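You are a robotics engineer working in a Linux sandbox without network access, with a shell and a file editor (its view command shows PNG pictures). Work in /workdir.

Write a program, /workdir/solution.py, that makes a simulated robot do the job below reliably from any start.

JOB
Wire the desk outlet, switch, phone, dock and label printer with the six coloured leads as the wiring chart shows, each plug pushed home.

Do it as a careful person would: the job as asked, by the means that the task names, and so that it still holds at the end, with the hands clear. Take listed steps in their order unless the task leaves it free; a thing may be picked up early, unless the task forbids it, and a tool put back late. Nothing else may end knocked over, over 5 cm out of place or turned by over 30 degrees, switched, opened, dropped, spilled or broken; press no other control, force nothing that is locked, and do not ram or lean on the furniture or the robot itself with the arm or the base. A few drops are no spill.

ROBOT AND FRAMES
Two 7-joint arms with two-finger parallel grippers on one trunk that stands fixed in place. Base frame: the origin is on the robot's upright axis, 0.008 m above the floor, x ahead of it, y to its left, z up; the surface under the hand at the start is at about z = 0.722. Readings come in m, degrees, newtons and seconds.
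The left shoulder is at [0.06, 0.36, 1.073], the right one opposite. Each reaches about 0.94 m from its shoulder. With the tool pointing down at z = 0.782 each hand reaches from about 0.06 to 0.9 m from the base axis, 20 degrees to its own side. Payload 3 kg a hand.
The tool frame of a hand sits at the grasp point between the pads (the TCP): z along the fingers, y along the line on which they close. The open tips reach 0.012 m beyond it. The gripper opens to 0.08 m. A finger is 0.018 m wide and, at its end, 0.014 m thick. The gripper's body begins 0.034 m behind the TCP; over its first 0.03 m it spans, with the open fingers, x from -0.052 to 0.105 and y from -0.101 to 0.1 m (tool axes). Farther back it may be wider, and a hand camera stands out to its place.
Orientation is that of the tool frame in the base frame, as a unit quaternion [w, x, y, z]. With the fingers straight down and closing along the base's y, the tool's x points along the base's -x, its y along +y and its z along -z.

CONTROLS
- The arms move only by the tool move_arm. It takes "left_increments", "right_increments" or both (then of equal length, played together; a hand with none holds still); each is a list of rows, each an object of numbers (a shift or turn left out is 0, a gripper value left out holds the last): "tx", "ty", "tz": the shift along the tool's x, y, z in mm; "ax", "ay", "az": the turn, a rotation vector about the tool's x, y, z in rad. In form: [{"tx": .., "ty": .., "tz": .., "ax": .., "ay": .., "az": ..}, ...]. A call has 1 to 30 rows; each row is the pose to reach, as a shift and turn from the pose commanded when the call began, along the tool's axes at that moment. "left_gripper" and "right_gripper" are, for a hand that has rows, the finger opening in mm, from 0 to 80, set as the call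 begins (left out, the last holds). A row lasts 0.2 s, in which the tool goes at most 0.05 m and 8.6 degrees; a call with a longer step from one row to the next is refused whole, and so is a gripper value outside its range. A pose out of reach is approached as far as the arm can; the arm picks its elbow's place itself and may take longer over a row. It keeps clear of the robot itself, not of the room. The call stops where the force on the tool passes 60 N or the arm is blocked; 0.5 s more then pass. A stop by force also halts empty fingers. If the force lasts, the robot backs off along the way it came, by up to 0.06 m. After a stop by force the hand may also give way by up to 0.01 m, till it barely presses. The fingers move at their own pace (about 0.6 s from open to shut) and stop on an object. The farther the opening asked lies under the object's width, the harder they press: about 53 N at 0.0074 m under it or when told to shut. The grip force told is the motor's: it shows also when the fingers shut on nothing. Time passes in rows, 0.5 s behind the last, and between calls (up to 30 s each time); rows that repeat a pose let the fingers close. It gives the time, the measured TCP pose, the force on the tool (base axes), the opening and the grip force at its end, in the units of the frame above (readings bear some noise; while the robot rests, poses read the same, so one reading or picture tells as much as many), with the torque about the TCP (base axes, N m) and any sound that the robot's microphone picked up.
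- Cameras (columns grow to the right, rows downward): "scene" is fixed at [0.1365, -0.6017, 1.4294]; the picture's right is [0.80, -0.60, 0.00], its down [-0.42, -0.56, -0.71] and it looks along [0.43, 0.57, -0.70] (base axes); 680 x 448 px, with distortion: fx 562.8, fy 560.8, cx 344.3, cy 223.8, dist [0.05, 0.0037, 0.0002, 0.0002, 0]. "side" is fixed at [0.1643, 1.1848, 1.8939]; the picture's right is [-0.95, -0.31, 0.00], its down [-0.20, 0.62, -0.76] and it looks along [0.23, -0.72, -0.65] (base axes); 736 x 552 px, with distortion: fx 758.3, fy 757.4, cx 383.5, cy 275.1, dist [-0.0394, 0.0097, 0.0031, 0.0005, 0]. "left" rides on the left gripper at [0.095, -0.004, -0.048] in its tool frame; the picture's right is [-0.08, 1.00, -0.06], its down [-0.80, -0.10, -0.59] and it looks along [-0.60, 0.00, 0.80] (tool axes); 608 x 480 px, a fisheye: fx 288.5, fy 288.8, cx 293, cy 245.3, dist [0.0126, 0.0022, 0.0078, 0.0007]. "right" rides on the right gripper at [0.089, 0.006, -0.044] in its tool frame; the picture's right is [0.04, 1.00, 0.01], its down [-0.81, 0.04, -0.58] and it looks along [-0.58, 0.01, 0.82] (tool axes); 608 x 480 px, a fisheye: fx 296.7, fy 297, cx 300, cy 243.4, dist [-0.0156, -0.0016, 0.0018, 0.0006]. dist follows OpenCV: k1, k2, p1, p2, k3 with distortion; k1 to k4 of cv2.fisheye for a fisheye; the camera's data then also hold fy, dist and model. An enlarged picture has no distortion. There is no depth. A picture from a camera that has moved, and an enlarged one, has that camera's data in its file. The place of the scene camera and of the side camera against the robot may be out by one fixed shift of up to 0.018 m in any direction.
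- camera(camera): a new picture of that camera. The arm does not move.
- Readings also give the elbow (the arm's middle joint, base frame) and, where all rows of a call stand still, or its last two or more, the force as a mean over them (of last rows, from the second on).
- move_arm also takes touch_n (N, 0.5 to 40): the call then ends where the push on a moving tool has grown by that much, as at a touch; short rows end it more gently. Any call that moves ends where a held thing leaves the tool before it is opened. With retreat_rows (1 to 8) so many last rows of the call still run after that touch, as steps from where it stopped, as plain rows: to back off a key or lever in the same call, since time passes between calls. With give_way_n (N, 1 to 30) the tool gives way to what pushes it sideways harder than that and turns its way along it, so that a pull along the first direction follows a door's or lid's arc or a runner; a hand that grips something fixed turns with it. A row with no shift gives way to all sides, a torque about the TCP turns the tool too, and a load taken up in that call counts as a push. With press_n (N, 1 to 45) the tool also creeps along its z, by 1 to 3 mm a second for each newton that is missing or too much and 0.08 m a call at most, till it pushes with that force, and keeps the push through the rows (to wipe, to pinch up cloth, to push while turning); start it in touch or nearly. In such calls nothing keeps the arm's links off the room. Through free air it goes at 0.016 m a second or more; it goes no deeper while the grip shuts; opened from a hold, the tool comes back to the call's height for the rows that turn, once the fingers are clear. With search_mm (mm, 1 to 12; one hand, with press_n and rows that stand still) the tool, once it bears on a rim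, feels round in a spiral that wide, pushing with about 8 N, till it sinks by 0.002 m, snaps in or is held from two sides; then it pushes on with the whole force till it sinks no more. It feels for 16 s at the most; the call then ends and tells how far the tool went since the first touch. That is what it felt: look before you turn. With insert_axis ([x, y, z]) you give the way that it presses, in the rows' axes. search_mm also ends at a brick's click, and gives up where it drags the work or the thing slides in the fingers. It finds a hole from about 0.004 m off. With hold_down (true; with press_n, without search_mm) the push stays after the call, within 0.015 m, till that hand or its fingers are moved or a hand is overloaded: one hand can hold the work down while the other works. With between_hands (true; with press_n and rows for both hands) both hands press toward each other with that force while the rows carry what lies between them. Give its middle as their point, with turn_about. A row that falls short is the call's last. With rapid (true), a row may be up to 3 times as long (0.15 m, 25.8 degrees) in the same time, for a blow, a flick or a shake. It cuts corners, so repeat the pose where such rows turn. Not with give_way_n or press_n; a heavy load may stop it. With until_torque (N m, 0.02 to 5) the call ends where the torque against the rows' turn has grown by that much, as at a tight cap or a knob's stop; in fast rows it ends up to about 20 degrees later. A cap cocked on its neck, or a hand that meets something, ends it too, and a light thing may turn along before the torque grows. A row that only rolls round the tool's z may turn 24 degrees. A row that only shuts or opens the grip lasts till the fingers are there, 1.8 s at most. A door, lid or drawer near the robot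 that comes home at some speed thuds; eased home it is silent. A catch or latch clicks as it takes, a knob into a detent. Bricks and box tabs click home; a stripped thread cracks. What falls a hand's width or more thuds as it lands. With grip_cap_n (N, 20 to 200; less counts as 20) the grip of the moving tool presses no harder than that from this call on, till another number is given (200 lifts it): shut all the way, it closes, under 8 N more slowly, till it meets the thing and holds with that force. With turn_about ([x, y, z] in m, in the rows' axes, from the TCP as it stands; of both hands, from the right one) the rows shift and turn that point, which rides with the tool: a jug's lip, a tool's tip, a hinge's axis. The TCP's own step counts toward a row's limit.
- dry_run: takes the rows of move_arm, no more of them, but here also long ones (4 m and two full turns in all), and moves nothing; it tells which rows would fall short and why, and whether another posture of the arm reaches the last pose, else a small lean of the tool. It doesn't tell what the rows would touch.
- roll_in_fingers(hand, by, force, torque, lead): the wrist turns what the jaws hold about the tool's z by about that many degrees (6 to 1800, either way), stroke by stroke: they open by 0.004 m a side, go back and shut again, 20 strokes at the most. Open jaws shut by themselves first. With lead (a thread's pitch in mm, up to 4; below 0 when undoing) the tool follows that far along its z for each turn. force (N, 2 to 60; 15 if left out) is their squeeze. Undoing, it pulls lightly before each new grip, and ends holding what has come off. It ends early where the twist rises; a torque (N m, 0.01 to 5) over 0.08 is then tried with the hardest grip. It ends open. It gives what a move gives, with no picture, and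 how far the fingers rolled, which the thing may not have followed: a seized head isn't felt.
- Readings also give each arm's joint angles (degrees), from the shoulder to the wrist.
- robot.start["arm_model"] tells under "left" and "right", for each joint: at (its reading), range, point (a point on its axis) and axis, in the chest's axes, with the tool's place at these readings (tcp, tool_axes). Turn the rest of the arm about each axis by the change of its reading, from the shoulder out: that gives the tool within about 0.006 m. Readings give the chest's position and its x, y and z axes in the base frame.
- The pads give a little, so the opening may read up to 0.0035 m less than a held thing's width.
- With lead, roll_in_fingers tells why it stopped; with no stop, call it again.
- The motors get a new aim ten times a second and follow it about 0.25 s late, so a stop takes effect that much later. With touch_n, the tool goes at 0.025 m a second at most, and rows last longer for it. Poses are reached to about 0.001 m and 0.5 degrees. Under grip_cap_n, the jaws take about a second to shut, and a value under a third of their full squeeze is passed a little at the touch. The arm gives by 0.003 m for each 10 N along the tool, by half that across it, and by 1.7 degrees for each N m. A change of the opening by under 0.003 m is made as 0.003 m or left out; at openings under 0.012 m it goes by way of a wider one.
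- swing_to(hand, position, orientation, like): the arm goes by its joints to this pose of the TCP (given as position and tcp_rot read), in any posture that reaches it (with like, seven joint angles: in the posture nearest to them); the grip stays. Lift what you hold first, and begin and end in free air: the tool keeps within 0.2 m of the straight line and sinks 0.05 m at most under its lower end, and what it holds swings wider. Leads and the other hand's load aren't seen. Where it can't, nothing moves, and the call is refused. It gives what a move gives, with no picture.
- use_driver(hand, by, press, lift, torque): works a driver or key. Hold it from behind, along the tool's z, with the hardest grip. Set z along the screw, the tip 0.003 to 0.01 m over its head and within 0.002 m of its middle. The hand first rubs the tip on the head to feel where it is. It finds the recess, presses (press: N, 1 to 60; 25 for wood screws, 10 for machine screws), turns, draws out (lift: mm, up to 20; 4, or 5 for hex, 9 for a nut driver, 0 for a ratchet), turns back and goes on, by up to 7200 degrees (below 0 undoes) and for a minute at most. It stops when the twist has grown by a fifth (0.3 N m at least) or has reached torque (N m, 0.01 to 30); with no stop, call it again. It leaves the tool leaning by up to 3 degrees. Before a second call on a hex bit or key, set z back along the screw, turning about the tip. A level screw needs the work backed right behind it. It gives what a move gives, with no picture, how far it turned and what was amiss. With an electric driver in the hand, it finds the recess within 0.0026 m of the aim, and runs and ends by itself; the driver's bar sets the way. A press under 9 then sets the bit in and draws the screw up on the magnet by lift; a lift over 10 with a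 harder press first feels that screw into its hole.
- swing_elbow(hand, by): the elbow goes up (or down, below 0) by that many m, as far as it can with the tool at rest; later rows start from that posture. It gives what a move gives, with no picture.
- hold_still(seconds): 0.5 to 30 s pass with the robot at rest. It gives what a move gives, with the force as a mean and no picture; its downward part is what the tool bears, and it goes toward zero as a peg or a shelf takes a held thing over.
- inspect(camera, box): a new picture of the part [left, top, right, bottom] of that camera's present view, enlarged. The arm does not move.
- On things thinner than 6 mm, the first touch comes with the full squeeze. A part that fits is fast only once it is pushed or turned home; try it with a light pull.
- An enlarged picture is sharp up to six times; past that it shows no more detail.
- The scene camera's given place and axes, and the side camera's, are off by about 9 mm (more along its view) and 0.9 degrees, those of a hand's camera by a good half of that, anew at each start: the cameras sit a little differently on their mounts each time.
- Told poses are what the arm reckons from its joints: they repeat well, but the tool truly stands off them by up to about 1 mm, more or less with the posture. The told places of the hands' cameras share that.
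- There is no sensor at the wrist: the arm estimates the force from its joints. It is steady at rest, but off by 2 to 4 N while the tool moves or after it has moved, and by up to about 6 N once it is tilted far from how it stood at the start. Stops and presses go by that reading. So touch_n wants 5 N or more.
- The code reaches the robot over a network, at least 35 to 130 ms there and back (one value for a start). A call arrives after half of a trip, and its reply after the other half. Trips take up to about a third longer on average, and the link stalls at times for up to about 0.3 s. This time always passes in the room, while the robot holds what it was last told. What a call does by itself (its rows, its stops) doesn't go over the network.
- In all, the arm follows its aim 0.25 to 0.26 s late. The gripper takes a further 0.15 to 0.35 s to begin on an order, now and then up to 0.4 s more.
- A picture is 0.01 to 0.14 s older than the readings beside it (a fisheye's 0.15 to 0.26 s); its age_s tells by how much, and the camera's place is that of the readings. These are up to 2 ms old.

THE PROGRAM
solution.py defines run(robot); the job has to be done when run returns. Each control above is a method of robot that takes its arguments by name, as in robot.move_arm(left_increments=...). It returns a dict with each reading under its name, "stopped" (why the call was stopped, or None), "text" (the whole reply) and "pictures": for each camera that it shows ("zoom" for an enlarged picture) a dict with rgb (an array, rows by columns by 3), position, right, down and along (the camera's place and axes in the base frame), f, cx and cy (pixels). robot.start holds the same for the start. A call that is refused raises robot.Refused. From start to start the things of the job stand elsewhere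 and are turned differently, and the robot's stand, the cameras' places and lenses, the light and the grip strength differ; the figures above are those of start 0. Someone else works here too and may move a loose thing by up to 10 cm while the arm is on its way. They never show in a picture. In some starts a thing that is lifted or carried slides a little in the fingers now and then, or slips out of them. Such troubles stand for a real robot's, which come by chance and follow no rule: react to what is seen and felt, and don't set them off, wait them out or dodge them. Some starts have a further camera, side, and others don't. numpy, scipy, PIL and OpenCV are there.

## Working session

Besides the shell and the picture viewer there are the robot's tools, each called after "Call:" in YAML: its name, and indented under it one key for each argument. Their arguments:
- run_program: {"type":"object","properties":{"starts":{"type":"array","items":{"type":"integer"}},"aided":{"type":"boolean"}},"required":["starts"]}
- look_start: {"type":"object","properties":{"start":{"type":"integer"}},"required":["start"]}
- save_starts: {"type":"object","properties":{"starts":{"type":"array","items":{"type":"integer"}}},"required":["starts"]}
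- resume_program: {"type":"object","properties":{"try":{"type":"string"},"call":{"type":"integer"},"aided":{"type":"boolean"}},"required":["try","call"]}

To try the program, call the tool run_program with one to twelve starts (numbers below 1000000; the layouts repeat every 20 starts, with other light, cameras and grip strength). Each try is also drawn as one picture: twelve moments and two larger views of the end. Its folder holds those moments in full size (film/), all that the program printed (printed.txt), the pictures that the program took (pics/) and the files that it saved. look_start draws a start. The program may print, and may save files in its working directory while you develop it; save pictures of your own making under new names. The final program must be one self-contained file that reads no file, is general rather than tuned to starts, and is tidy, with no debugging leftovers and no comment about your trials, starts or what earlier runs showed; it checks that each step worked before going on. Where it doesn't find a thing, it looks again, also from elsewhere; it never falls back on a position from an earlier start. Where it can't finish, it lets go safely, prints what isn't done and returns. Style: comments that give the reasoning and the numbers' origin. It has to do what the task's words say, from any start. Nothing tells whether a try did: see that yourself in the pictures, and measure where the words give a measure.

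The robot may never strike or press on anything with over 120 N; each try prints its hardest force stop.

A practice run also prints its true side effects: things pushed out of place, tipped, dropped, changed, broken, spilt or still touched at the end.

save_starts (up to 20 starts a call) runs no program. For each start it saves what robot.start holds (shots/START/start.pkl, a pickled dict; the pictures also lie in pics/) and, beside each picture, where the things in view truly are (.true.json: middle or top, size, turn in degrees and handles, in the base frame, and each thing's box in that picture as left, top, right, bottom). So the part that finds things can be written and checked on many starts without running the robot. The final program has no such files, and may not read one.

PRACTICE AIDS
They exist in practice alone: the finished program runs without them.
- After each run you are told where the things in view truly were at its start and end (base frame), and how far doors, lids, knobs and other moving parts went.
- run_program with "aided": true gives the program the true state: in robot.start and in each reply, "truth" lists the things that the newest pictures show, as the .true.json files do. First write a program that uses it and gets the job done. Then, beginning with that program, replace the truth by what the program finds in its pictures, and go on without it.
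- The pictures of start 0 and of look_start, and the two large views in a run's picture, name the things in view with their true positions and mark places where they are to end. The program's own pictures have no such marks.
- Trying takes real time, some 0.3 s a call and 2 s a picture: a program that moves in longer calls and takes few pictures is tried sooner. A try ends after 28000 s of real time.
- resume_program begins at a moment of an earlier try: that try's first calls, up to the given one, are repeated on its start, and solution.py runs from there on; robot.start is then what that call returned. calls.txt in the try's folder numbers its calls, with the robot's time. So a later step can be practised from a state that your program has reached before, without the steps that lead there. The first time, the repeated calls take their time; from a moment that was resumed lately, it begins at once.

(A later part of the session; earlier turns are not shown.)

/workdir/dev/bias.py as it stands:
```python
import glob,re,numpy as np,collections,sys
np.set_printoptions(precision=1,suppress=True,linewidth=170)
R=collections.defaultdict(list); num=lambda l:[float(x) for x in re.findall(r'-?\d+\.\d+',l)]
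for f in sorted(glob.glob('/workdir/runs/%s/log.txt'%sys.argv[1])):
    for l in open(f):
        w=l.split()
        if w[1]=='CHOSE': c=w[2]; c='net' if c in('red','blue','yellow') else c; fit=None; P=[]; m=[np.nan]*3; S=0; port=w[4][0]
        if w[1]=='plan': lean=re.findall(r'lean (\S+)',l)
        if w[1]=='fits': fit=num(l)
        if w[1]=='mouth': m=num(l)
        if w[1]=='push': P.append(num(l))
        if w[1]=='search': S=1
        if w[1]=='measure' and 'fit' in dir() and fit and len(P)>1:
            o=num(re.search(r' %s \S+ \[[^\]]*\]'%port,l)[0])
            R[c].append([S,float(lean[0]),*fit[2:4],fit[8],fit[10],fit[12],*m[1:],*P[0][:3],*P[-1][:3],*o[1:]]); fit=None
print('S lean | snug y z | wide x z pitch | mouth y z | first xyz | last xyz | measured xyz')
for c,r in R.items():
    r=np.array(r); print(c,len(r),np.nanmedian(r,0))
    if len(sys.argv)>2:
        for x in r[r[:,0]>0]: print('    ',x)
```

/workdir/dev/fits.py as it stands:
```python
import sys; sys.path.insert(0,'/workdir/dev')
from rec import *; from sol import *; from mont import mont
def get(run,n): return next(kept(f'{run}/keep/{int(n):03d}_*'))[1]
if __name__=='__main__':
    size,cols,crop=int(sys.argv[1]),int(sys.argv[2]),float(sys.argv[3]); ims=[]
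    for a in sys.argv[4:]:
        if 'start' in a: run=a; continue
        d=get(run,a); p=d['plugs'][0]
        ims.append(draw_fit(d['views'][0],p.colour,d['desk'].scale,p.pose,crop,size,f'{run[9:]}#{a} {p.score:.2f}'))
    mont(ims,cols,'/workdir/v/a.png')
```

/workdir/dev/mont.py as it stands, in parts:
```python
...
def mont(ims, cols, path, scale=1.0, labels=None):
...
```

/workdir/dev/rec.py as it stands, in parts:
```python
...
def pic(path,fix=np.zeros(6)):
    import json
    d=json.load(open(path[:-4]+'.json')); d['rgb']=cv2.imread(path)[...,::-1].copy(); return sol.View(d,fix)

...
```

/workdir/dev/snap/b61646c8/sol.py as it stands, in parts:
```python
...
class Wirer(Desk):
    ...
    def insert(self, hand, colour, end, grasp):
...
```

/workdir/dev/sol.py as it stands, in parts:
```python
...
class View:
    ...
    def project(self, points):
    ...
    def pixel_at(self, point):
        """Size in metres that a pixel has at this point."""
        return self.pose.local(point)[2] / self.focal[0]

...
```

View /workdir/v/a.png

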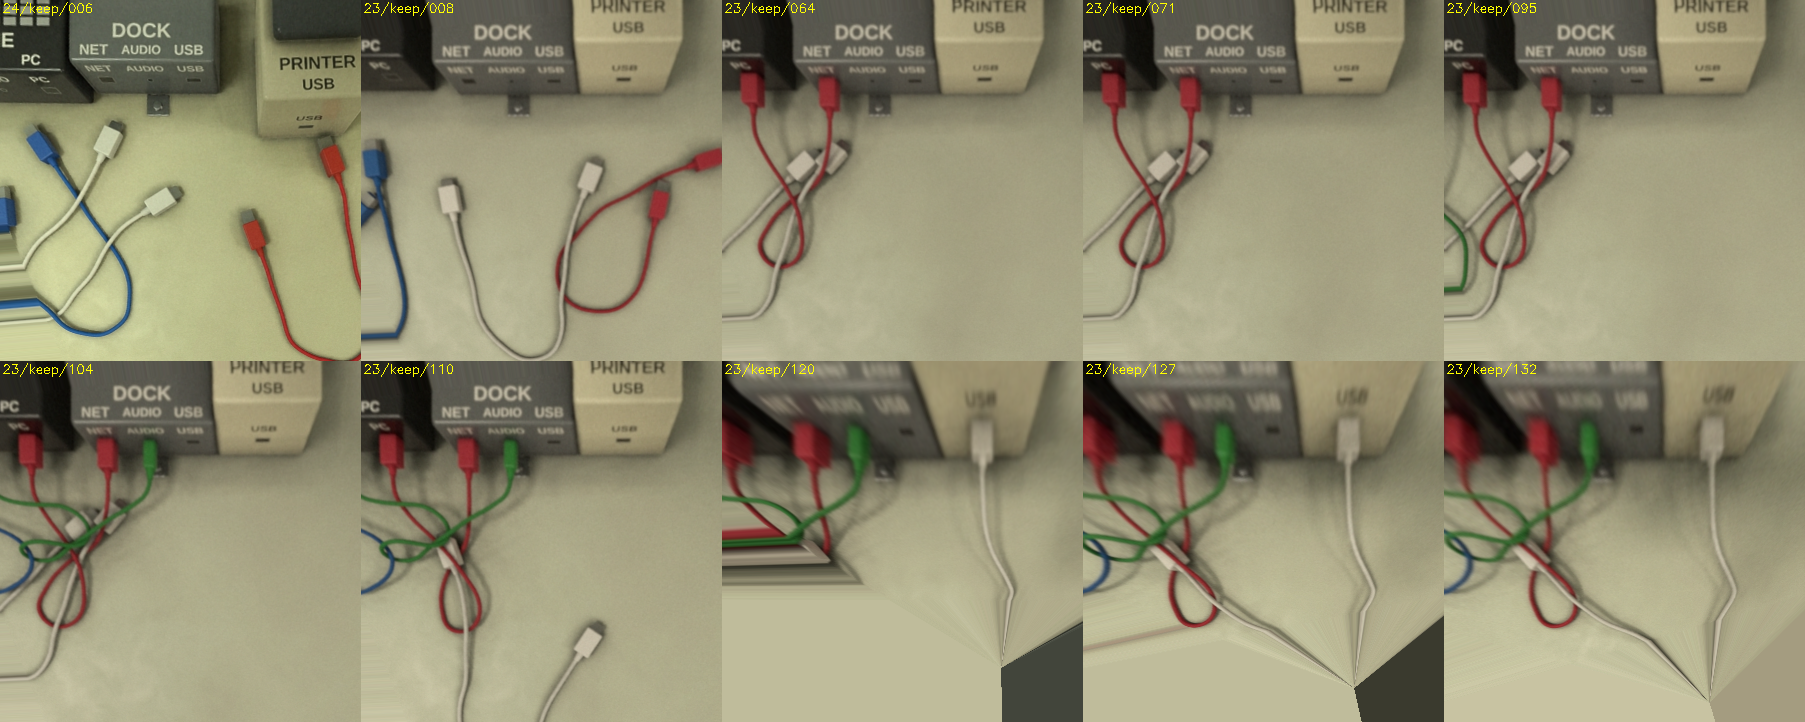

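```bash
cd /workdir && awk '$1>=76 && $1<=104' runs/017_start24/moves.txt | cut -c1-260; echo; grep -v '\[\]$' runs/017_start23/moves.txt | grep -v 'changed by as much' | grep -v 'since the first' | cut -c1-480 | head -8; awk '$1>=668 && $1<=684' runs/017_start23/moves.txt | cut -c1-170
```

```text
77 right 5 {'right_gripper': 77.0} [0.6134, -0.0818, 0.8577] [0.1, -1.2, -2.6] 0.077 0.0 [25.0, 26.1, 1.2, 121.5, -19.7, 19.7, 41.1] []
78 right 20 {'touch_n': 10} [0.6135, -0.0827, 0.7771] [2.2, 1.1, -0.8] 0.077 0.0 [27.9, 37.0, -2.7, 118.6, -22.3, 11.6, 44.4] []
79 right 16 {'touch_n': 15} [0.624, -0.0833, 0.7754] [1.9, -1.0, -2.8] 0.077 0.1 [25.7, 38.1, -0.9, 116.5, -21.6, 12.5, 41.7] ["stopped in row 9 (right hand): the force on the tool changed by as much as was asked; the commanded pose now lies on the row's line,
80 right 1 {} [0.6139, -0.0836, 0.7765] [2.7, 0.1, -1.5] 0.077 0.1 [27.1, 37.0, -2.0, 118.7, -22.4, 11.2, 42.7] []
81 right 3 {} [0.6136, -0.0846, 0.8568] [1.7, 1.1, -2.1] 0.077 0.1 [24.1, 26.1, 1.8, 121.8, -19.3, 19.2, 38.8] []
82 right 7 {'right_gripper': 80.0} [0.6052, -0.0755, 0.8746] [2.1, 0.7, -2.8] 0.08 0.0 [25.9, 25.4, 2.2, 115.6, -7.7, 36.0, 54.7] []
84 right 11 {'right_gripper': 80.0} [0.611, -0.1018, 0.8743] [0.9, -0.3, 0.1] 0.08 0.0 [11.8, 24.7, 13.2, 118.4, -9.3, 32.7, 2.2] []
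86 right 5 {'right_gripper': 77.0} [0.6155, -0.0843, 0.8576] [1.4, -0.3, -1.2] 0.077 0.0 [26.5, 26.1, -0.5, 121.7, -16.9, 18.8, 37.5] []
87 right 20 {'touch_n': 10} [0.6159, -0.0842, 0.7764] [0.5, 0.9, -0.7] 0.077 0.1 [29.0, 37.2, -3.7, 118.7, -18.8, 10.7, 40.3] []
88 right 15 {'touch_n': 15} [0.6244, -0.0838, 0.7753] [-1.3, 0.8, -1.7] 0.077 0.0 [27.7, 38.2, -2.6, 116.6, -18.3, 12.4, 38.9] ["stopped in row 8 (right hand): the force on the tool changed by as much as was asked; the commanded pose now lies on the row's line
89 right 1 {} [0.6156, -0.0852, 0.7762] [0.9, 1.0, -2.2] 0.077 0.1 [28.0, 37.1, -2.9, 118.8, -18.6, 10.6, 39.1] []
90 right 3 {} [0.6147, -0.0854, 0.8569] [2.3, 0.2, -2.8] 0.077 0.1 [25.7, 26.0, 0.2, 122.0, -16.3, 18.8, 35.9] []
91 right 7 {'right_gripper': 80.0} [0.6055, -0.0756, 0.8741] [1.3, -0.7, -2.2] 0.08 0.0 [28.8, 25.4, -0.7, 115.7, -6.5, 35.5, 53.8] []
93 right 11 {'right_gripper': 80.0} [0.611, -0.1013, 0.874] [1.1, -0.7, -2.4] 0.08 0.1 [14.5, 24.5, 10.7, 118.5, -7.8, 32.5, 1.1] []
95 right 11 {'right_gripper': 80.0} [0.596, -0.3642, 0.873] [1.1, 0.6, -1.8] 0.08 0.1 [3.3, 14.9, -3.5, 133.8, -0.9, 26.5, 18.7] []
97 right 11 {'right_gripper': 80.0} [0.6027, -0.3897, 0.8736] [0.5, 0.7, -1.1] 0.08 0.1 [-10.3, 16.1, 6.7, 131.7, 2.0, 28.5, -37.7] []
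99 right 5 {'right_gripper': 46.2} [0.6055, -0.3717, 0.8573] [1.6, -1.2, -2.0] 0.046 0.1 [-4.0, 17.4, 3.3, 138.0, 7.2, 9.9, -14.9] []
100 right 16 {'touch_n': 10} [0.6061, -0.3712, 0.7931] [1.0, -0.4, 0.0] 0.046 0.1 [-5.0, 27.6, 4.4, 135.7, 7.5, 2.0, -16.0] []
101 right 22 {'touch_n': 15} [0.6149, -0.3702, 0.7903] [0.1, -0.1, -0.6] 0.046 0.1 [-4.1, 28.8, 3.6, 133.5, 7.3, 3.7, -15.4] ["stopped in row 7 (right hand): the force on the tool changed by as much as was asked; the commanded pose now lies on the row's line, 
102 right 1 {} [0.606, -0.3715, 0.7904] [3.4, 0.5, -1.4] 0.046 0.0 [-4.8, 27.9, 4.1, 135.3, 7.4, 2.7, -15.8] []
103 right 2 {} [0.6058, -0.3712, 0.8549] [2.2, -0.9, -2.1] 0.046 0.1 [-3.8, 17.7, 3.0, 137.6, 6.8, 10.7, -14.6] []
104 right 7 {'right_gripper': 80.0} [0.5951, -0.3628, 0.8746] [0.7, 0.9, -1.2] 0.08 0.0 [8.8, 14.8, -8.6, 133.8, 1.1, 27.0, 17.4] []

674 right 2 {} [0.6028, -0.4196, 0.8471] [0.2, -0.8, 0.5] 0.0249 0.0 [-147.1, -41.5, 125.5, 117.4, -105.0, -32.6, 118.7] ['right hand out of reach, approached as far as the arm can: row 2 (row 2: joint 6, 7 at its end (1 is at the shoulder); short by 0.01 m and 1.0 degrees)']
675 right 8 {'right_gripper': 80.0} [0.6017, -0.42, 0.8468] [0.5, -0.2, 0.0] 0.08 0.0 [-147.0, -41.4, 125.4, 117.7, -104.8, -32.6, 118.4] ['right hand out of reach, approached as far as the arm can: row 1 (row 1: joint 6, 7 at its end (1 is at the shoulder); short by 0.007 m and 6.0 degrees)']
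677 right 9 {'right_gripper': 80.0} [0.6001, -0.4201, 0.8554] [-0.8, -0.7, 0.0] 0.08 0.1 [-146.1, -40.3, 124.3, 118.5, -105.1, -32.6, 118.4] ['right hand out of reach, approached as far as the arm can: row 2 (row 2: joint 6, 7 at its end (1 is at the shoulder); short by 0.004 m and 6.0 degrees)']
679 right 9 {'right_gripper': 80.0} [0.5991, -0.4195, 0.8579] [-0.7, -0.3, 0.1] 0.08 0.0 [-145.6, -40.1, 123.8, 118.6, -105.5, -32.8, 118.7] ['right hand out of reach, approached as far as the arm can: row 2 (row 2: joint 6, 7 at its end (1 is at the shoulder); short by 0.029 m and 7.0 degrees)']
681 right 13 {'right_gripper': 80.0} [0.5985, -0.4178, 0.858] [-0.7, -1.2, 0.8] 0.08 0.1 [-145.2, -39.9, 123.7, 118.9, -105.5, -32.6, 118.8] ['right hand out of reach, approached as far as the arm can: row 2 (row 2: joint 6, 7 at its end (1 is at the shoulder); short by 0.035 m and 4.0 degrees)']
683 right 8 {} [0.5918, -0.4232, 0.8632] [-0.2, -0.2, 0.5] 0.08 0.0 [-146.3, -38.2, 124.2, 119.5, -107.6, -32.6, 118.7] ['right hand out of reach, approached as far as the arm can: row 2 (row 2: joint 6, 7 at its end (1 is at the shoulder); short by 0.029 m and 3.0 degrees)']
687 right 12 {'right_gripper': 80.0} [0.5914, -0.4195, 0.8618] [-0.2, -1.1, -0.3] 0.08 0.0 [-145.4, -38.5, 123.8, 119.8, -107.3, -32.5, 119.4] ['right hand out of reach, approached as far as the arm can: row 2 (row 2: joint 6, 7 at its end (1 is at the shoulder); short by 0.025 m and 6.0 degrees)']
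689 right 10 {'right_gripper': 80.0} [0.5919, -0.4178, 0.8619] [-0.5, -1.0, -0.3] 0.08 0.0 [-145.1, -38.6, 123.7, 119.6, -107.3, -32.6, 119.8] ['right hand out of reach, approached as far as the arm can: row 2 (row 2: joint 6, 7 at its end (1 is at the shoulder); short by 0.032 m and 6.0 degrees)']
668 right 20 {'touch_n': 10} [0.6172, -0.4219, 0.7604] [-0.9, -0.4, 0.0] 0.016 62.3 [-156.2, -50.2, 136.4, 114.3, -91.1, -28.5, 106.5] ["stopped in row 16 (right hand): t
669 right 1 {} [0.6172, -0.4219, 0.7604] [-0.4, -0.5, 0.3] 0.016 61.9 [-156.2, -50.2, 136.4, 114.3, -91.1, -28.5, 106.5] []
670 right 14 {'touch_n': 28} [0.6193, -0.4222, 0.7607] [-2.2, 1.3, 1.2] 0.016 62.4 [-155.8, -51.3, 135.5, 112.8, -92.6, -29.8, 108.9] ["stopped in row 14 (right hand): th
672 right 3 {'right_gripper': 25.0} [0.6195, -0.4222, 0.7607] [-0.8, -0.6, 0.9] 0.0249 0.0 [-155.8, -50.9, 135.8, 113.5, -91.4, -29.1, 107.4] []
673 right 5 {} [0.6035, -0.4196, 0.803] [0.0, -0.3, 0.4] 0.0249 0.0 [-151.7, -44.7, 131.4, 117.8, -97.7, -29.7, 111.5] []
674 right 2 {} [0.6028, -0.4196, 0.8471] [0.2, -0.8, 0.5] 0.0249 0.0 [-147.1, -41.5, 125.5, 117.4, -105.0, -32.6, 118.7] ['right hand out of reach, approached as far as t
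675 right 8 {'right_gripper': 80.0} [0.6017, -0.42, 0.8468] [0.5, -0.2, 0.0] 0.08 0.0 [-147.0, -41.4, 125.4, 117.7, -104.8, -32.6, 118.4] ['right hand out of reach, appro
677 right 9 {'right_gripper': 80.0} [0.6001, -0.4201, 0.8554] [-0.8, -0.7, 0.0] 0.08 0.1 [-146.1, -40.3, 124.3, 118.5, -105.1, -32.6, 118.4] ['right hand out of reach, ap
679 right 9 {'right_gripper': 80.0} [0.5991, -0.4195, 0.8579] [-0.7, -0.3, 0.1] 0.08 0.0 [-145.6, -40.1, 123.8, 118.6, -105.5, -32.8, 118.7] ['right hand out of reach, ap
681 right 13 {'right_gripper': 80.0} [0.5985, -0.4178, 0.858] [-0.7, -1.2, 0.8] 0.08 0.1 [-145.2, -39.9, 123.7, 118.9, -105.5, -32.6, 118.8] ['right hand out of reach, ap
683 right 8 {} [0.5918, -0.4232, 0.8632] [-0.2, -0.2, 0.5] 0.08 0.0 [-146.3, -38.2, 124.2, 119.5, -107.6, -32.6, 118.7] ['right hand out of reach, approached as far as th
684 left 15 {'left_gripper': 80.0} [0.6463, 0.1583, 0.9938] [-0.4, -0.2, -1.2] 0.0796 0.1 [40.6, 25.7, -26.0, 95.5, 12.6, 73.8, -0.4] []
```

```bash
cd /workdir && for r in runs/017_*; do echo $r $(wc -l < $r/moves.txt) $(grep -v '\[\]$' $r/moves.txt | grep -v 'changed by as much' | grep -v 'since the first' | wc -l) $(tail -1 $r/log.txt | cut -c1-60); done; cat runs/017_*/moves.txt | grep -v '\[\]$' | grep -v 'changed by as much' | grep -v 'since the first' | sed -e 's/.*\] \[["'"'"']//' -e 's/[-0-9.]\+/N/g' | sort | uniq -c | sort -rn | head -12 | cut -c1-300
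```

```text
runs/017_start20 415 0 631|2391s measure PRINTER right [1.8 -481.6 0.3] -0.59 0 0.8
runs/017_start21 480 2 721|2559s measure PRINTER right [2.5 -486.1 0.3] -0.10 0 0.8
runs/017_start22 439 0 667|2501s measure PRINTER right [5.1 -456.2 1.3] -0.33 0 0.8
runs/017_start23 888 367 1457|3949s RESULT white ('DOCK', 2) False
runs/017_start24 1003 1 1428|4414s RESULT green ('DOCK', 1) False
runs/017_start25 64 0 108|184s CHOSE white ('PRINTER', 0) 2.50
runs/017_start26 449 0 681|2649s measure PRINTER right [2.3 -465.0 0.7] 0.11 0 0.87
runs/017_start27 42 0 79|183s pushed PHONE False [-0.7 -0.4 0.2]
runs/017_start28 579 0 873|2884s measure PRINTER right [4.9 -446.3 -0.1] -0.41 0 0.
runs/017_start33 480 0 723|2661s measure PRINTER right [1.6 -447.5 0.6] 0.42 0 0.89
runs/017_start35 585 0 871|3020s measure PRINTER right [2.7 -472.2 0.7] -0.09 0 0.7
runs/017_start36 45 0 80|152s pushed PHONE False [0.2 1.1 2.0]
    353 right hand out of reach, approached as far as the arm can: row N (row N: joint N, N at its end (N is at the shoulder); short by N m and N degrees)']
     14 right hand out of reach, approached as far as the arm can: row N (row N: joint N, N, N at its end (N is at the shoulder); short by N m and N degrees)']
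      2 left hand out of reach, approached as far as the arm can: row N (row N: joint N at its end (N is at the shoulder); short by N m and N degrees)']
      1 left hand out of reach, approached as far as the arm can: row N (row N: joint N, N at its end (N is at the shoulder); short by N m and N degrees)']
```

```bash
cd /workdir && cat > dev/joints.py <<'E'
import re,sys,glob,numpy as np
for f in sorted(glob.glob(f'/workdir/runs/{sys.argv[1]}/moves.txt')):
    J={'left':[],'right':[]}
    for l in open(f):
        B=re.findall(r'\[[^\[\]]*\]',l); w=l.split(); j=np.rint(eval(B[2])).astype(int)
        if len(sys.argv)>2 and w[1]==sys.argv[2] and J[w[1]] and (abs(j-J[w[1]][-1])[[0,2,4]].max()>int(sys.argv[3])): print(w[0],w[2],B[0],J[w[1]][-1].tolist(),'->',j.tolist())
        J[w[1]].append(j)
    print(f[14:25],*(h+' '+' '.join('%d..%d'%(a,b) for a,b in zip(np.min(v,0),np.max(v,0))) for h,v in J.items()))
E
python3 dev/joints.py '017_start*' 2>&1 | tail -12;  python3 dev/joints.py 017_start23 right 22 2>&1 | tail -32;
```

```text
017_start20 left -22..43 -12..48 -26..24 73..161 -29..20 -2..81 -67..109 right -147..33 -42..50 -26..162 89..162 -103..58 -27..69 -51..119
017_start21 left -111..31 -92..36 -27..132 103..174 -56..114 -11..103 -93..88 right -142..63 -52..60 -33..148 73..152 -70..62 -10..77 -66..119
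017_start22 left -9..161 -70..63 -131..16 60..142 -70..55 17..82 -78..88 right -139..37 -56..73 -18..140 61..142 -78..43 5..89 -47..107
017_start23 left -9..77 -30..61 -68..18 63..142 -33..39 18..78 -60..77 right -164..50 -51..52 -42..159 77..168 -165..32 -34..70 -61..120
017_start24 left -10..164 -52..45 -158..27 86..165 -92..81 -1..71 -80..119 right -130..55 -44..83 -34..146 83..160 -102..75 -23..97 -88..119
017_start25 left -17..32 -24..35 -24..27 115..150 -51..38 6..65 -43..79 right -6..49 -13..48 -36..12 69..142 -14..30 5..81 -42..71
017_start26 left -33..54 -14..66 -40..31 64..143 -42..37 -20..81 -72..97 right -127..44 -66..60 -30..147 61..149 -60..78 1..82 -94..119
017_start27 left -7..31 -11..60 -18..19 62..142 -21..14 18..73 -40..76 right -12..26 -11..51 -12..15 76..142 -21..25 8..78 -42..74
017_start28 left -14..60 -25..60 -64..19 60..142 -27..31 14..88 -57..85 right -141..33 -68..67 -20..142 58..143 -71..56 10..85 -64..110
017_start33 left -16..42 -12..42 -27..19 82..162 -36..27 -7..74 -52..90 right -82..76 -19..57 -55..56 84..161 -61..31 -22..69 -68..119
017_start35 left -23..56 -18..48 -53..23 79..160 -42..30 -4..71 -53..104 right -135..51 -14..64 -22..112 60..142 -78..18 -10..83 -54..115
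017_start36 left -3..41 -12..70 -21..19 57..142 -20..10 28..68 -38..78 right -13..19 -11..43 -15..9 88..142 -22..31 4..74 -51..66
433 16 [0.5974, -0.1062, 0.9933] [-26, -11, 1, 142, 0, 49, -25] -> [1, 19, 25, 105, -1, 67, 36]
469 16 [0.5952, -0.1061, 0.9927] [-24, -11, -1, 142, 0, 49, -25] -> [3, 19, 23, 105, 0, 67, 36]
506 16 [0.5962, -0.1061, 0.9923] [-22, -11, -2, 142, 0, 48, -25] -> [4, 19, 22, 105, 0, 67, 36]
516 14 [0.6663, -0.148, 0.8706] [-22, 13, 32, 138, -11, 26, -20] -> [8, 30, 13, 108, -16, 40, 67]
520 15 [0.5638, -0.0157, 0.8763] [-5, 29, 23, 114, -20, 35, 17] -> [24, 26, 12, 114, -15, 42, 107]
553 14 [0.4696, -0.5498, 1.0004] [-7, 21, 33, 105, -4, 67, 39] -> [-31, -11, 6, 142, 1, 49, -26]
557 18 [0.6008, -0.0596, 0.8758] [-31, -11, 6, 142, 1, 49, -26] -> [4, 30, 28, 111, -26, 45, 109]
563 18 [0.6001, -0.0597, 0.876] [-26, 30, 50, 124, -37, 36, 10] -> [3, 30, 29, 111, -27, 45, 109]
595 9 [0.5437, -0.3803, 0.9925] [-44, 28, 47, 126, -35, 35, 13] -> [-61, 2, 58, 127, 0, 63, 8]
597 11 [0.5969, -0.1064, 0.9931] [-61, 2, 58, 127, 0, 63, 8] -> [-26, 29, 57, 105, -18, 69, 48]
599 14 [0.4699, -0.5502, 0.9998] [-26, 29, 57, 105, -18, 69, 48] -> [-67, -14, 42, 142, 12, 50, -34]
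603 11 [0.614, -0.4041, 0.871] [-67, -14, 42, 142, 12, 50, -34] -> [-44, 23, 39, 128, -32, 33, 54]
607 15 [0.5835, -0.1848, 0.8767] [-61, 28, 52, 129, -36, 33, 3] -> [-19, 22, 38, 126, -30, 39, 102]
613 18 [0.5204, -0.1043, 0.8689] [-53, 28, 63, 135, -42, 34, 2] -> [-13, 21, 42, 131, -32, 38, 114]
619 13 [0.5246, -0.1291, 0.8575] [-49, 26, 67, 142, -46, 31, 17] -> [-22, 24, 46, 132, -31, 35, 97]
627 18 [0.3868, -0.3774, 0.7352] [-29, 13, 20, 163, -41, 7, 46] -> [-13, 24, -4, 157, -65, -2, 59]
630 5 [0.3871, -0.3778, 0.7863] [-16, 23, -1, 158, -63, 0, 57] -> [-37, 11, 23, 164, -40, 7, 37]
631 2 [0.3867, -0.3773, 0.8563] [-37, 11, 23, 164, -40, 7, 37] -> [-47, -12, 51, 168, 27, 22, -10]
632 9 [0.5439, -0.3815, 0.9918] [-47, -12, 51, 168, 27, 22, -10] -> [-55, 2, 52, 127, 0, 63, 8]
634 12 [0.5967, -0.1068, 0.9926] [-55, 2, 52, 127, 0, 63, 8] -> [-25, 28, 55, 105, -17, 69, 47]
636 14 [0.4698, -0.5507, 1.0002] [-25, 28, 55, 105, -17, 69, 47] -> [-62, -14, 37, 142, 11, 49, -33]
640 14 [0.5465, -0.202, 0.8758] [-62, -14, 37, 142, 11, 49, -33] -> [-34, 21, 52, 134, -36, 37, 106]
644 12 [0.5258, -0.2608, 0.8766] [-44, 40, 60, 112, -34, 62, 44] -> [-69, 34, 75, 141, -54, 38, 9]
650 15 [0.436, -0.3175, 0.8762] [-71, 37, 63, 127, -51, 40, 12] -> [-111, 12, 113, 160, -36, 28, 96]
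652 12 [0.5063, -0.3603, 0.8925] [-111, 12, 113, 160, -36, 28, 96] -> [-79, 27, 77, 138, -30, 53, 32]
654 12 [0.4161, -0.3761, 0.8765] [-79, 27, 77, 138, -30, 53, 32] -> [-115, 35, 97, 162, -59, 36, -3]
662 22 [0.5865, -0.4168, 0.7772] [-133, -32, 130, 153, -43, -17, 82] -> [-161, -39, 144, 128, -78, -21, 85]
784 9 [0.4307, -0.3283, 0.8844] [-137, -32, 127, 122, -119, -32, 119] -> [-146, -16, 142, 132, -156, -33, 119]
1120 9 [0.4373, -0.3604, 0.8587] [-136, -18, 131, 132, -146, -32, 118] -> [-163, -20, 158, 128, -165, -32, 85]
1249 8 [0.4302, -0.3286, 0.8822] [-129, -26, 123, 130, -130, -32, 120] -> [-146, -16, 142, 132, -156, -33, 119]
1396 8 [0.4364, -0.363, 0.8587] [-141, -16, 137, 133, -152, -32, 119] -> [-164, -20, 159, 128, -165, -33, 85]
017_start23 left -9..77 -30..61 -68..18 63..142 -33..39 18..78 -60..77 right -164..50 -51..52 -42..159 77..168 -165..32 -34..70 -61..120
```

```bash
cd /workdir && awk -F'|' '$1>=224 && $1<=237' runs/017_start24/log.txt | cut -c1-150; python3 - <<'E' 2>&1 | tail
import sys; sys.path.insert(0,'dev')
from rec import *; from sol import *; from fits import get; from mont import mont
ims=[]
for s in (4,):
    for f in sorted(glob.glob(f'shots/{s}/pics/*.png')):
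        if 'left' in f: continue
        v=pic(f); c=v.project(np.array([0.69,-0.36,0.76])); k=450/(0.3/v.pixel_at(np.array([0.69,-0.36,0.76])))*(-1 if 'right' in f else 1)
        im=cv2.warpAffine(v.rgb[...,::-1].copy(),np.array([[k,0,225-k*c[0]],[0,k,225-k*c[1]]]),(450,450),flags=cv2.INTER_CUBIC); ims.append(im)
for v in get('017_start24',5)['views']: ims.append(cv2.resize(v.rgb[::-1,::-1,::-1].copy(),(450,450)))
mont(ims,4,'v/a.png')
E
for r in runs/017_*; do echo $r $(grep -E 'measure (PRINTER|PHONE)' $r/log.txt | awk -F'|' '$1<135' | sed -e 's/.*measure \(...\)[A-Z]* [a-z]* \[\([^ ]*\) \([^ ]*\) [^ ]*\] \([^ ]*\).*/\1 \2,\3,\4/'); done
```

```text
227|1255s push 10 False [-0.1 -0.2 -0.1] [0.0 -0.5 0.1] [1.3 0.0 -1.5] 1 
229|1261s push 28 False [-0.1 -0.2 -0.1] [-0.0 -0.0 0.0] [-3.0 1.1 2.6] 1 
230|1262s pushed #31
237|1272s measure PRINTER right [-44.1 -481.5 1.6] 2.00 0 0.88 [-0.2 -0.1 -0.4] #32
237|1272s RESULT white ('PRINTER', 0) True 
runs/017_start20 PHO -12.8,-166.5,9.38 PHO 1.6,-153.0,-0.39 PRI -0.4,-483.8,0.73 PRI 0.6,-481.9,-0.27
runs/017_start21 PHO -6.9,-194.6,-1.27 PHO 2.2,-196.5,0.05 PRI -41.7,-426.3,-41.33 PRI -36.7,-433.3,-37.45 PRI -13.9,-457.3,-23.00 PRI -5.8,-467.3,-15.50 PRI -0.9,-480.1,-4.81
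runs/017_start22 PHO -10.1,-194.9,-1.24 PHO 5.3,-195.9,-0.06 PRI -22.3,-468.9,8.29 PRI 5.1,-456.3,-0.11
runs/017_start23 PHO -5.8,-170.8,-7.04 PHO -1.0,-175.8,-3.26 PHO 3.8,-179.2,0.10 PRI -15.7,-442.8,2.12 PRI -9.9,-441.1,0.87 PRI -2.4,-440.6,0.55 PRI 0.7,-440.4,0.48
runs/017_start24 PHO -11.6,-195.1,-2.06 PHO -9.7,-196.8,-0.97 PHO -9.2,-197.4,-0.64 PRI -43.8,-481.1,2.00 PRI -43.7,-481.3,2.16
runs/017_start25 PHO -12.3,-173.6,-10.38 PHO 2.2,-185.9,0.17 PRI -41.4,-474.5,-6.03 PRI 0.9,-485.1,0.37
runs/017_start26 PHO -2.5,-168.2,2.41 PHO 3.3,-165.4,0.16 PRI -7.8,-446.1,-15.90 PRI 2.4,-464.7,0.26 PHO 2.9,-165.7,0.25
runs/017_start27 PHO -11.0,-162.7,-0.71
runs/017_start28 PHO -10.9,-166.8,12.96 PHO 4.8,-154.4,-0.35 PRI -13.5,-488.1,26.06 PRI 5.5,-445.7,-0.25
runs/017_start33 PHO -13.8,-145.5,-14.62 PHO 1.9,-159.9,0.32 PRI -7.2,-458.1,8.55 PRI -1.0,-451.4,3.14 PRI 1.4,-447.8,0.70
runs/017_start35 PHO -21.5,-195.8,7.60 PHO 2.3,-185.9,0.01 PRI -12.4,-490.9,22.44 PRI -5.5,-483.0,16.65 PRI 2.2,-463.0,0.08
runs/017_start36 PHO -41.7,-165.8,0.75
```

View /workdir/v/a.png

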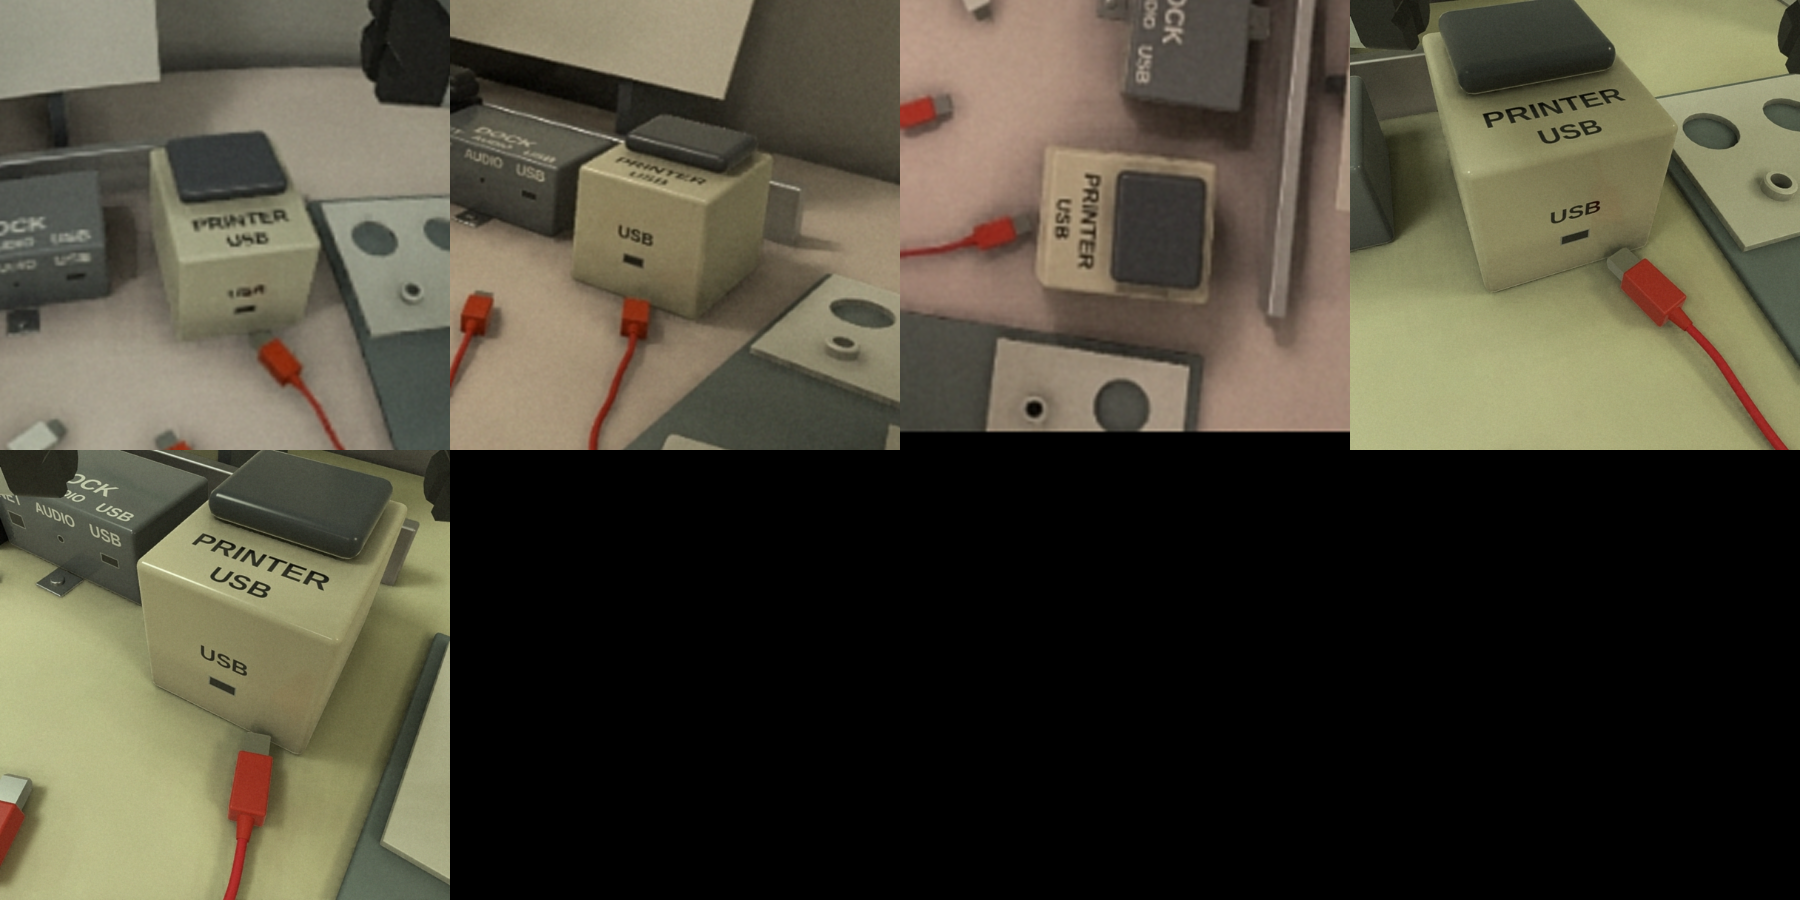

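```bash
cd /workdir; python3 dev/sum.py -f 017_start20 017_start21 017_start22 017_start26 017_start28 017_start33 017_start35 | cut -c1-170; grep -h mount runs/017_*/log.txt | awk '{print $(NF-1)"/"$NF}' | tr '\n' ' '; python3 dev/bias.py '017_*' 2>&1 | tail -14
```

```text
== 017_start20
451 gre PHON1 #75 [-112,-38,6][61,8,-8]c0.2l10 h0.58#78 10:-5.5 28:1.4 40:1.4 =>-3.6(0.86) X
528 red PHON2 #90 [-112,-395,6][-12,1,1]c3.5l15 X
== 017_start21
260 yel SWIT1 #33 [-124,-79,6][-67,0,5]c0.0l8 h0.74#36 10:-11.8 S20:-0.5 28:-0.5* =>-0.6(0.88) 
414 blu SWIT2 #63 [-89,-188,6][-15,0,2]c3.4l8 X
420 red PHON2 #66 [-176,-415,6][-11,0,1]cov c4.3l8 X
431 blu SWIT2 #68 [-88,-188,5][-15,0,1]c3.4l8 TOUCH7.9 X
569 blu PHON0 #96 [-104,-217,6][-3,0,2]c8.2l8 X
579 blu SWIT2 #98 [-89,-188,5][-15,0,1]cov c6.2l8 PINCH12 [0.2 0.1] CARRYSTOP X
641 blu PHON0 #110 [-104,-217,6][-3,0,1]cov c7.2l8 PINCH11 [0.8 0.0] TOUCH2.2 GRIP0.00/5.00 X
== 017_start22
144 bla SWIT0 #14 [-58,124,5][1,-0,-5]c3.4l8 X
268 yel OUTL0 #40 [-61,102,6][1,0,-0]c2.6l8 X
278 red DOCK0 #43 [-41,-471,7][-45,0,1]c2.5l22 X
289 bla SWIT0 #45 [-58,124,5][1,-0,-5]c3.3l8 TOUCH7.8 X
310 whi PRIN0 #50 [-57,-373,5][-19,0,-0]c0.0l15 SLIP[3.8 -0.4 -1.3 -0.6 -6.9 -0.1] h0.58#53 10:-2.1 28:3.4* =>-0.8(0.85) 
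385 red DOCK0 #64 [-49,-493,9][-42,12,1]c0.0l30 SLIP[4.3 -0.3 0.1 -3.8 -8.5 0.2] h0.72#67 10:-2.7 28:3.0* =>-0.6(0.81) 
500 yel OUTL0 #86 [-60,102,6][2,0,-0]c2.6l8 TOUCH4.8 X
520 bla SWIT0 #90 [-59,124,6][2,0,-0]c3.3l8 PINCH13 [1.6 0.6] GRIP2.40/5.00 X
== 017_start26
230 bla SWIT0 #31 [-115,118,5][-6,0,-4]cov c5.3l22 X
241 yel SWIT1 #33 [-63,-42,8][59,3,7]c1.7l30 SLIP[5.6 0.1 -0.8 -4.9 -2.5 0.5] h0.77#36 10:2.2* 28:2.2* =>-0.3(0.89) 
395 whi PRIN0 #64 [-127,-291,5][-15,0,3]cov c4.9l22 X
405 red DOCK0 #67 [-97,-313,8][-51,8,2]c9.6l8 X
415 bla SWIT0 #69 [-116,119,5][-7,-0,-4]c0.0l8 h0.46#72 10:-8.2 S20:-0.3 28:-0.3* =>-0.1(0.66) 
452 bla OUTL1 #76 [-121,181,5][46,-0,-4]c2.7l-0 X
494 whi PRIN0 #86 [-127,-291,5][-15,0,2]cov c5.8l15 PINCH12 [0.9 0.0] X
522 whi DOCK2 #90 [-105,-284,5][27,0,0]c6.2l22 X
569 red DOCK0 #100 [-110,-326,7][-53,4,3]c0.3l8 SLIP[5.4 -0.1 0.8 0.1 -2.8 0.4] h0.73#103 10:-3.7 28:-0.3* =>-0.1(0.86) 
605 whi DOCK2 #107 [-105,-281,5][59,0,-0]cov c9.8l15 PINCH15 [0.1 0.0] X
== 017_start28
185 bla SWIT0 #22 [-125,119,5][-21,0,1]c3.5l8 X
426 gre DOCK1 #70 [-58,-45,6][-2,2,-0]cov c9.9l15 X
433 bla OUTL1 #72 [-99,123,5][-49,0,4]c2.6l8 X
476 bla OUTL1 #81 [-49,125,5][0,-0,0]c0.0l8 h0.51#84 10:-7.6 S20:-5.2 28:-3.8 40:-0.5* =>-1.2(0.80) 
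515 gre PHON1 #89 [-82,-29,5][-5,0,-2]c3.2l22 X
526 gre DOCK1 #91 [-57,-45,6][-2,2,-0]cov c9.8l15 #93 PINCH34 [3.2 0.0] GRIP1.70/5.00 X
558 gre PHON1 #97 [-168,-169,5][59,1,-13]c0.0l22 h0.63#100 10:-9.7 S20:-7.5 28:-2.1* =>-0.4(0.81) 
600 gre DOCK1 #104 [-147,-254,5][-19,1,-2]c0.0l8 SLIP[6.1 0.2 -2.8 1.9 -5.1 -0.4] h0.65#107 10:-3.4 28:-2.1 40:-1.8 =>-6.9(0.85) X
639 gre DOCK1 #112 [-20,-333,27][-0,0,0]c0.0l8 10:-6.8 28:-6.7 40:-6.7 S44:-6.1 =>-5.9(0.85) X
676 gre DOCK1 #119 [-19,-333,26][-0,0,0]c0.0l8 10:-5.9 28:-5.9 40:-5.9 S44:-5.3 =>-5.3(0.86) X
== 017_start33
275 bla OUTL1 #39 [-141,204,5][61,-0,-5]c0.0l-0 h0.52#42 10:-8.2 S20:-4.3 28:-1.4* =>-1.0(0.78) 
351 whi DOCK2 #55 [-69,-333,5][11,1,1]c0.0l22 h0.72#58 10:-7.0 S20:-0.7 28:-0.6* =>-0.6(0.91) 
392 gre DOCK1 #62 [-109,-127,5][-34,0,7]c0.2l15 h0.51#65 10:-13.2 S20:-6.2 28:-4.0 40:-0.6* =>-0.1(0.85) 
432 gre PHON1 #70 [-22,-115,5][32,0,1]NO GRASP X
443 red PHON2 #73 [-147,-355,6][19,0,5]c6.9l8 X
453 gre PHON1 #76 [-22,-115,5][32,0,-3]c0.0l21 SLIP[-4.2 -0.9 -1.4 0.3 13.5 -0.2] h0.66#79 10:-15.1 S20:-15.1 =>-1.5(0.08) X
533 red PHON2 #91 [-147,-355,6][18,1,4]c6.7l8 PINCH12 [0.3 0.0] GRIP1.50/5.00 CARRYSTOP X
640 gre PHON1 #111 [-107,-117,5][49,-0,-5]cov c7.7l8 PINCH16 [0.2 0.0] GRIP1.50/5.00 X
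== 017_start35
116 yel SWIT1 #8 [-109,8,6][34,1,-0]c0.0l8 h0.74#11 10:-10.2 S20:-5.8 28:-0.5* =>-0.5(0.89) 
198 bla SWIT0 #23 [-41,108,6][1,0,5]c0.0l15 h0.53#26 10:-7.5 S20:-0.3 28:-0.3* =>-0.6(0.65) 
271 whi PRIN0 #38 [-141,-278,5][-22,0,1]c0.0l22 HOVER0.48 h0.69#41 10:-6.8 S20:-8.0 =>-1.9(0.22) X
318 whi PRIN0 X
384 whi DOCK2 #57 [-95,-324,6][30,1,0]c0.7l15 HOVER0.52 h0.66#60 10:-7.3 S20:-5.1 28:-4.6 40:-1.7* =>-1.9(0.85) X
463 gre DOCK1 #71 [-50,-106,5][13,0,-3]c1.2l15 SLIP[0.3 0.9 -2.9 2.6 13.1 -0.5] h0.65#74 10:-12.4 S20:-12.4 =>-1.9(0.13) X
501 blu SWIT2 #77 [-77,-200,6][-5,1,1]c3.5l8 X
507 gre DOCK1 #79 [-184,-341,5][-35,-0,-7]c0.0l15 SLIP[1.1 0.9 -2.2 6.1 10.9 0.1] h0.75#82 10:-12.6 S20:-7.9 28:-7.5 40:-7.6 S44:-7.3 CARRYSTOP =>-7.8(0.84) X
549 gre DOCK1 #86 [-21,-334,29][0,0,0]c0.0l15 10:-7.9 28:-5.6 40:-4.9 S44:-0.2 =>-0.2(0.83) 
586 blu SWIT2 #92 [-77,-200,6][-5,1,1]c3.5l8 PINCH12 [2.3 0.3] GRIP2.40/5.00 X
610 gre PHON1 #97 [-255,-52,7][107,2,-7]c0.0l8 h0.58#100 10:-9.8 S20:-5.8 28:-3.1 40:-0.5* =>-0.8(0.81) 
654 blu SWIT2 #104 [-187,-36,6][22,2,-0]c0.0l8 h0.64#107 10:-10.1 S20:-5.1 28:-0.6* =>-0.1(0.78) 
732 red PHON2 #120 [-100,-397,6][32,1,-0]cov c9.7l8 X
742 red PHON2 #123 [-100,-397,6][32,1,-0]cov c9.6l8 PINCH15 [2.5 0.0] TOUCH4.0 X
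803 red PHON2 #135 [-56,-364,7][-54,0,4]cov c3.4l14 X
814 red PHON2 #138 [-56,-363,6][-54,0,5]cov c2.7l21 SLIP[6.4 1.0 -0.4 -1.6 5.0 0.1] h0.61#141 10:-8.8 28:-0.9 40:2.9* =>-0.8(0.78) 
0.10/10 0.11/10 0.14/10 0.16/10 0.11/10 0.11/10 0.11/10 0.10/10 0.08/10 0.09/10 0.08/10 0.08/10 0.08/10 0.08/10 0.14/10 0.15/10 0.10/10 0.11/10 0.07/10 0.07/10 0.09/10 0.10/10 0.11/10 0.11/10 0.12/10 0.16/10 0.13/10 0.14/10 0.12/10 0.12/10 0.12/10 0.14/10 0.11/10 0.12/10 0.15/10 0.16/10 0.10/10 0.10/10 0.14/10 0.15/10 0.10/10 0.11/10 0.07/10 0.08/10 0.13/10 0.15/10 0.11/10 0.13/10 S lean | snug y z | wide x z pitch | mouth y z | first xyz | last xyz | measured xyz
net 54 [ 0.   8.   0.1  0.5  0.3  0.1 -1.2  0.2  0.2 -4.8  0.   0.  -0.3  0.1  0.1 -0.3  0.1  0.1]
black 18 [ 0.   8.   0.1  0.4  2.2 -0.5 -1.2  0.1  0.1 -4.8  0.  -0.2 -0.3  0.1 -0.2 -0.4  0.  -0.1]
white 16 [ 0.  22.   0.   0.   0.  -0.2 -1.5 -0.1 -0.3 -2.9  0.1  0.1  0.1  0.   0.1 -0.4 -0.1 -0.1]
green 17 [ 0.   8.   0.   0.5  1.1 -0.7 -1.8  0.1  0.4 -5.5  0.1  0.  -0.5 -0.1  0.2 -0.3  0.2  0.5]
```

```bash
cd /workdir && python3 dev/fits.py 300 5 0.024 017_start33 79 65 017_start35 74 82 41 017_start28 107 100 017_start23 101 017_start20 78 017_start24 90 2>&1 | tail; for a in "33 453 490" "35 463 549" "28 600 676"; do set -- $a; awk -F'|' -v a=$2 -v b=$3 '$1>a && $1<b' runs/017_start$1/log.txt | grep -E 'plan|gripped|fits|mouth|push |search' | cut -d' ' -f2- | sed -e 's/^plan.*cost/plan/' | cut -c1-120; done
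```

```text
plan 4.8 crowd 0.0 lean 21 grip[-6.0 -0.0 13.4] open 28 stance[17.0 -0.2 -3.9]
gripped 10.90 11.75 [-2.9 -1.5 0.3] 
fits 0.50 [-0.2 -0.6 -0.6 -9.1 -0.0 -0.1] 0.66 [-4.2 -0.9 -1.4 0.3 13.5 -0.2] 
mouth [0.0 0.1 0.4] 
push 10 False [-15.1 0.0 -0.7] [0.0 -0.0 -0.4] [-1.4 -0.1 -0.6] 0 
search 20 [-15.1 0.6 -0.0] [-9.1 0.1 -0.8] 0 None 
plan 4.1 crowd 1.2 lean 15 grip[-3.0 -0.8 12.9] open 24 stance[13.1 0.2 -3.5]
gripped 10.50 11.61 [0.5 -1.8 2.6] 
fits 0.47 [-0.2 0.7 0.0 2.8 -0.6 0.1] 0.65 [0.3 0.9 -2.9 2.6 13.1 -0.5] 
mouth [0.0 -0.1 0.1] 
push 10 False [-12.4 0.2 0.1] [0.0 0.4 -0.0] [-0.7 -0.6 0.5] 0 
search 20 [-12.4 -0.7 0.3] [-8.5 -0.1 1.9] 0 None 
plan 7.3 crowd 3.5 lean 8 grip[-3.0 0.4 12.7] open 28 stance[-5.7 1.5 1.6]
plan 1.3 crowd 0.0 lean 15 grip[-3.0 -1.3 9.4] open 25 stance[-35.3 -0.4 -7.6]
gripped 10.50 11.61 [-0.5 -1.2 1.6] 
fits 0.58 [-0.1 0.5 0.3 6.3 -0.1 0.0] 0.75 [1.1 0.9 -2.2 6.1 10.9 0.1] 
mouth [0.0 0.0 0.5] 
push 10 False [-12.6 -0.2 -0.6] [0.0 -0.0 -0.3] [-1.2 -1.9 0.6] 0 
search 20 [-7.9 -0.8 -5.9] [-0.3 -0.8 -0.8] 0 stopped in row 5 (right hand): it sank and bears again, or is held from tw
push 28 False [-7.5 -0.7 -5.7] [0.0 0.1 0.2] [-0.5 -1.1 2.2] 0 
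push 40 False [-7.6 -0.7 -5.4] [0.0 0.0 0.3] [-2.7 0.5 2.5] 0 
search 44 [-7.3 0.2 -4.8] [-11.8 -6.6 -7.4] 0 None 
plan 0.5 crowd 0.0 lean 8 grip[-6.0 -0.4 9.2] open 24 stance[-19.6 1.6 -2.7]
gripped 10.10 11.13 [-0.1 1.0 1.2] 
fits 0.48 [0.3 0.6 -0.2 1.9 -0.2 -0.3] 0.65 [6.1 0.2 -2.8 1.9 -5.1 -0.4] 
mouth [0.0 -0.6 -1.1] 
push 10 False [-3.4 0.0 -0.9] [0.0 -0.3 -0.3] [-0.1 -0.9 1.6] 0 
push 28 False [-2.1 -0.0 -1.1] [0.0 -0.1 -0.1] [-3.5 1.3 4.3] 0 
push 40 False [-1.8 0.1 -1.2] [0.0 0.2 -0.1] [-5.1 -1.0 4.9] 0 
plan 0.2 crowd 0.0 lean 8 grip[-6.0 0.0 9.3] open 23 stance[-0.3 0.0 0.0]
gripped 10.20 11.13 [-1.7 -1.1 0.5] 
push 10 False [-6.8 -0.4 -0.0] [0.0 -0.4 0.4] [-1.1 -0.6 0.7] 0 
push 28 False [-6.7 -0.3 -0.0] [0.0 0.1 0.0] [-3.2 -0.8 0.2] 0 
push 40 False [-6.7 -0.3 0.1] [0.0 -0.0 0.2] [-6.0 -1.1 0.5] 0 
search 44 [-6.1 -0.1 -0.3] [-11.9 -4.4 0.0] 0 None 
```

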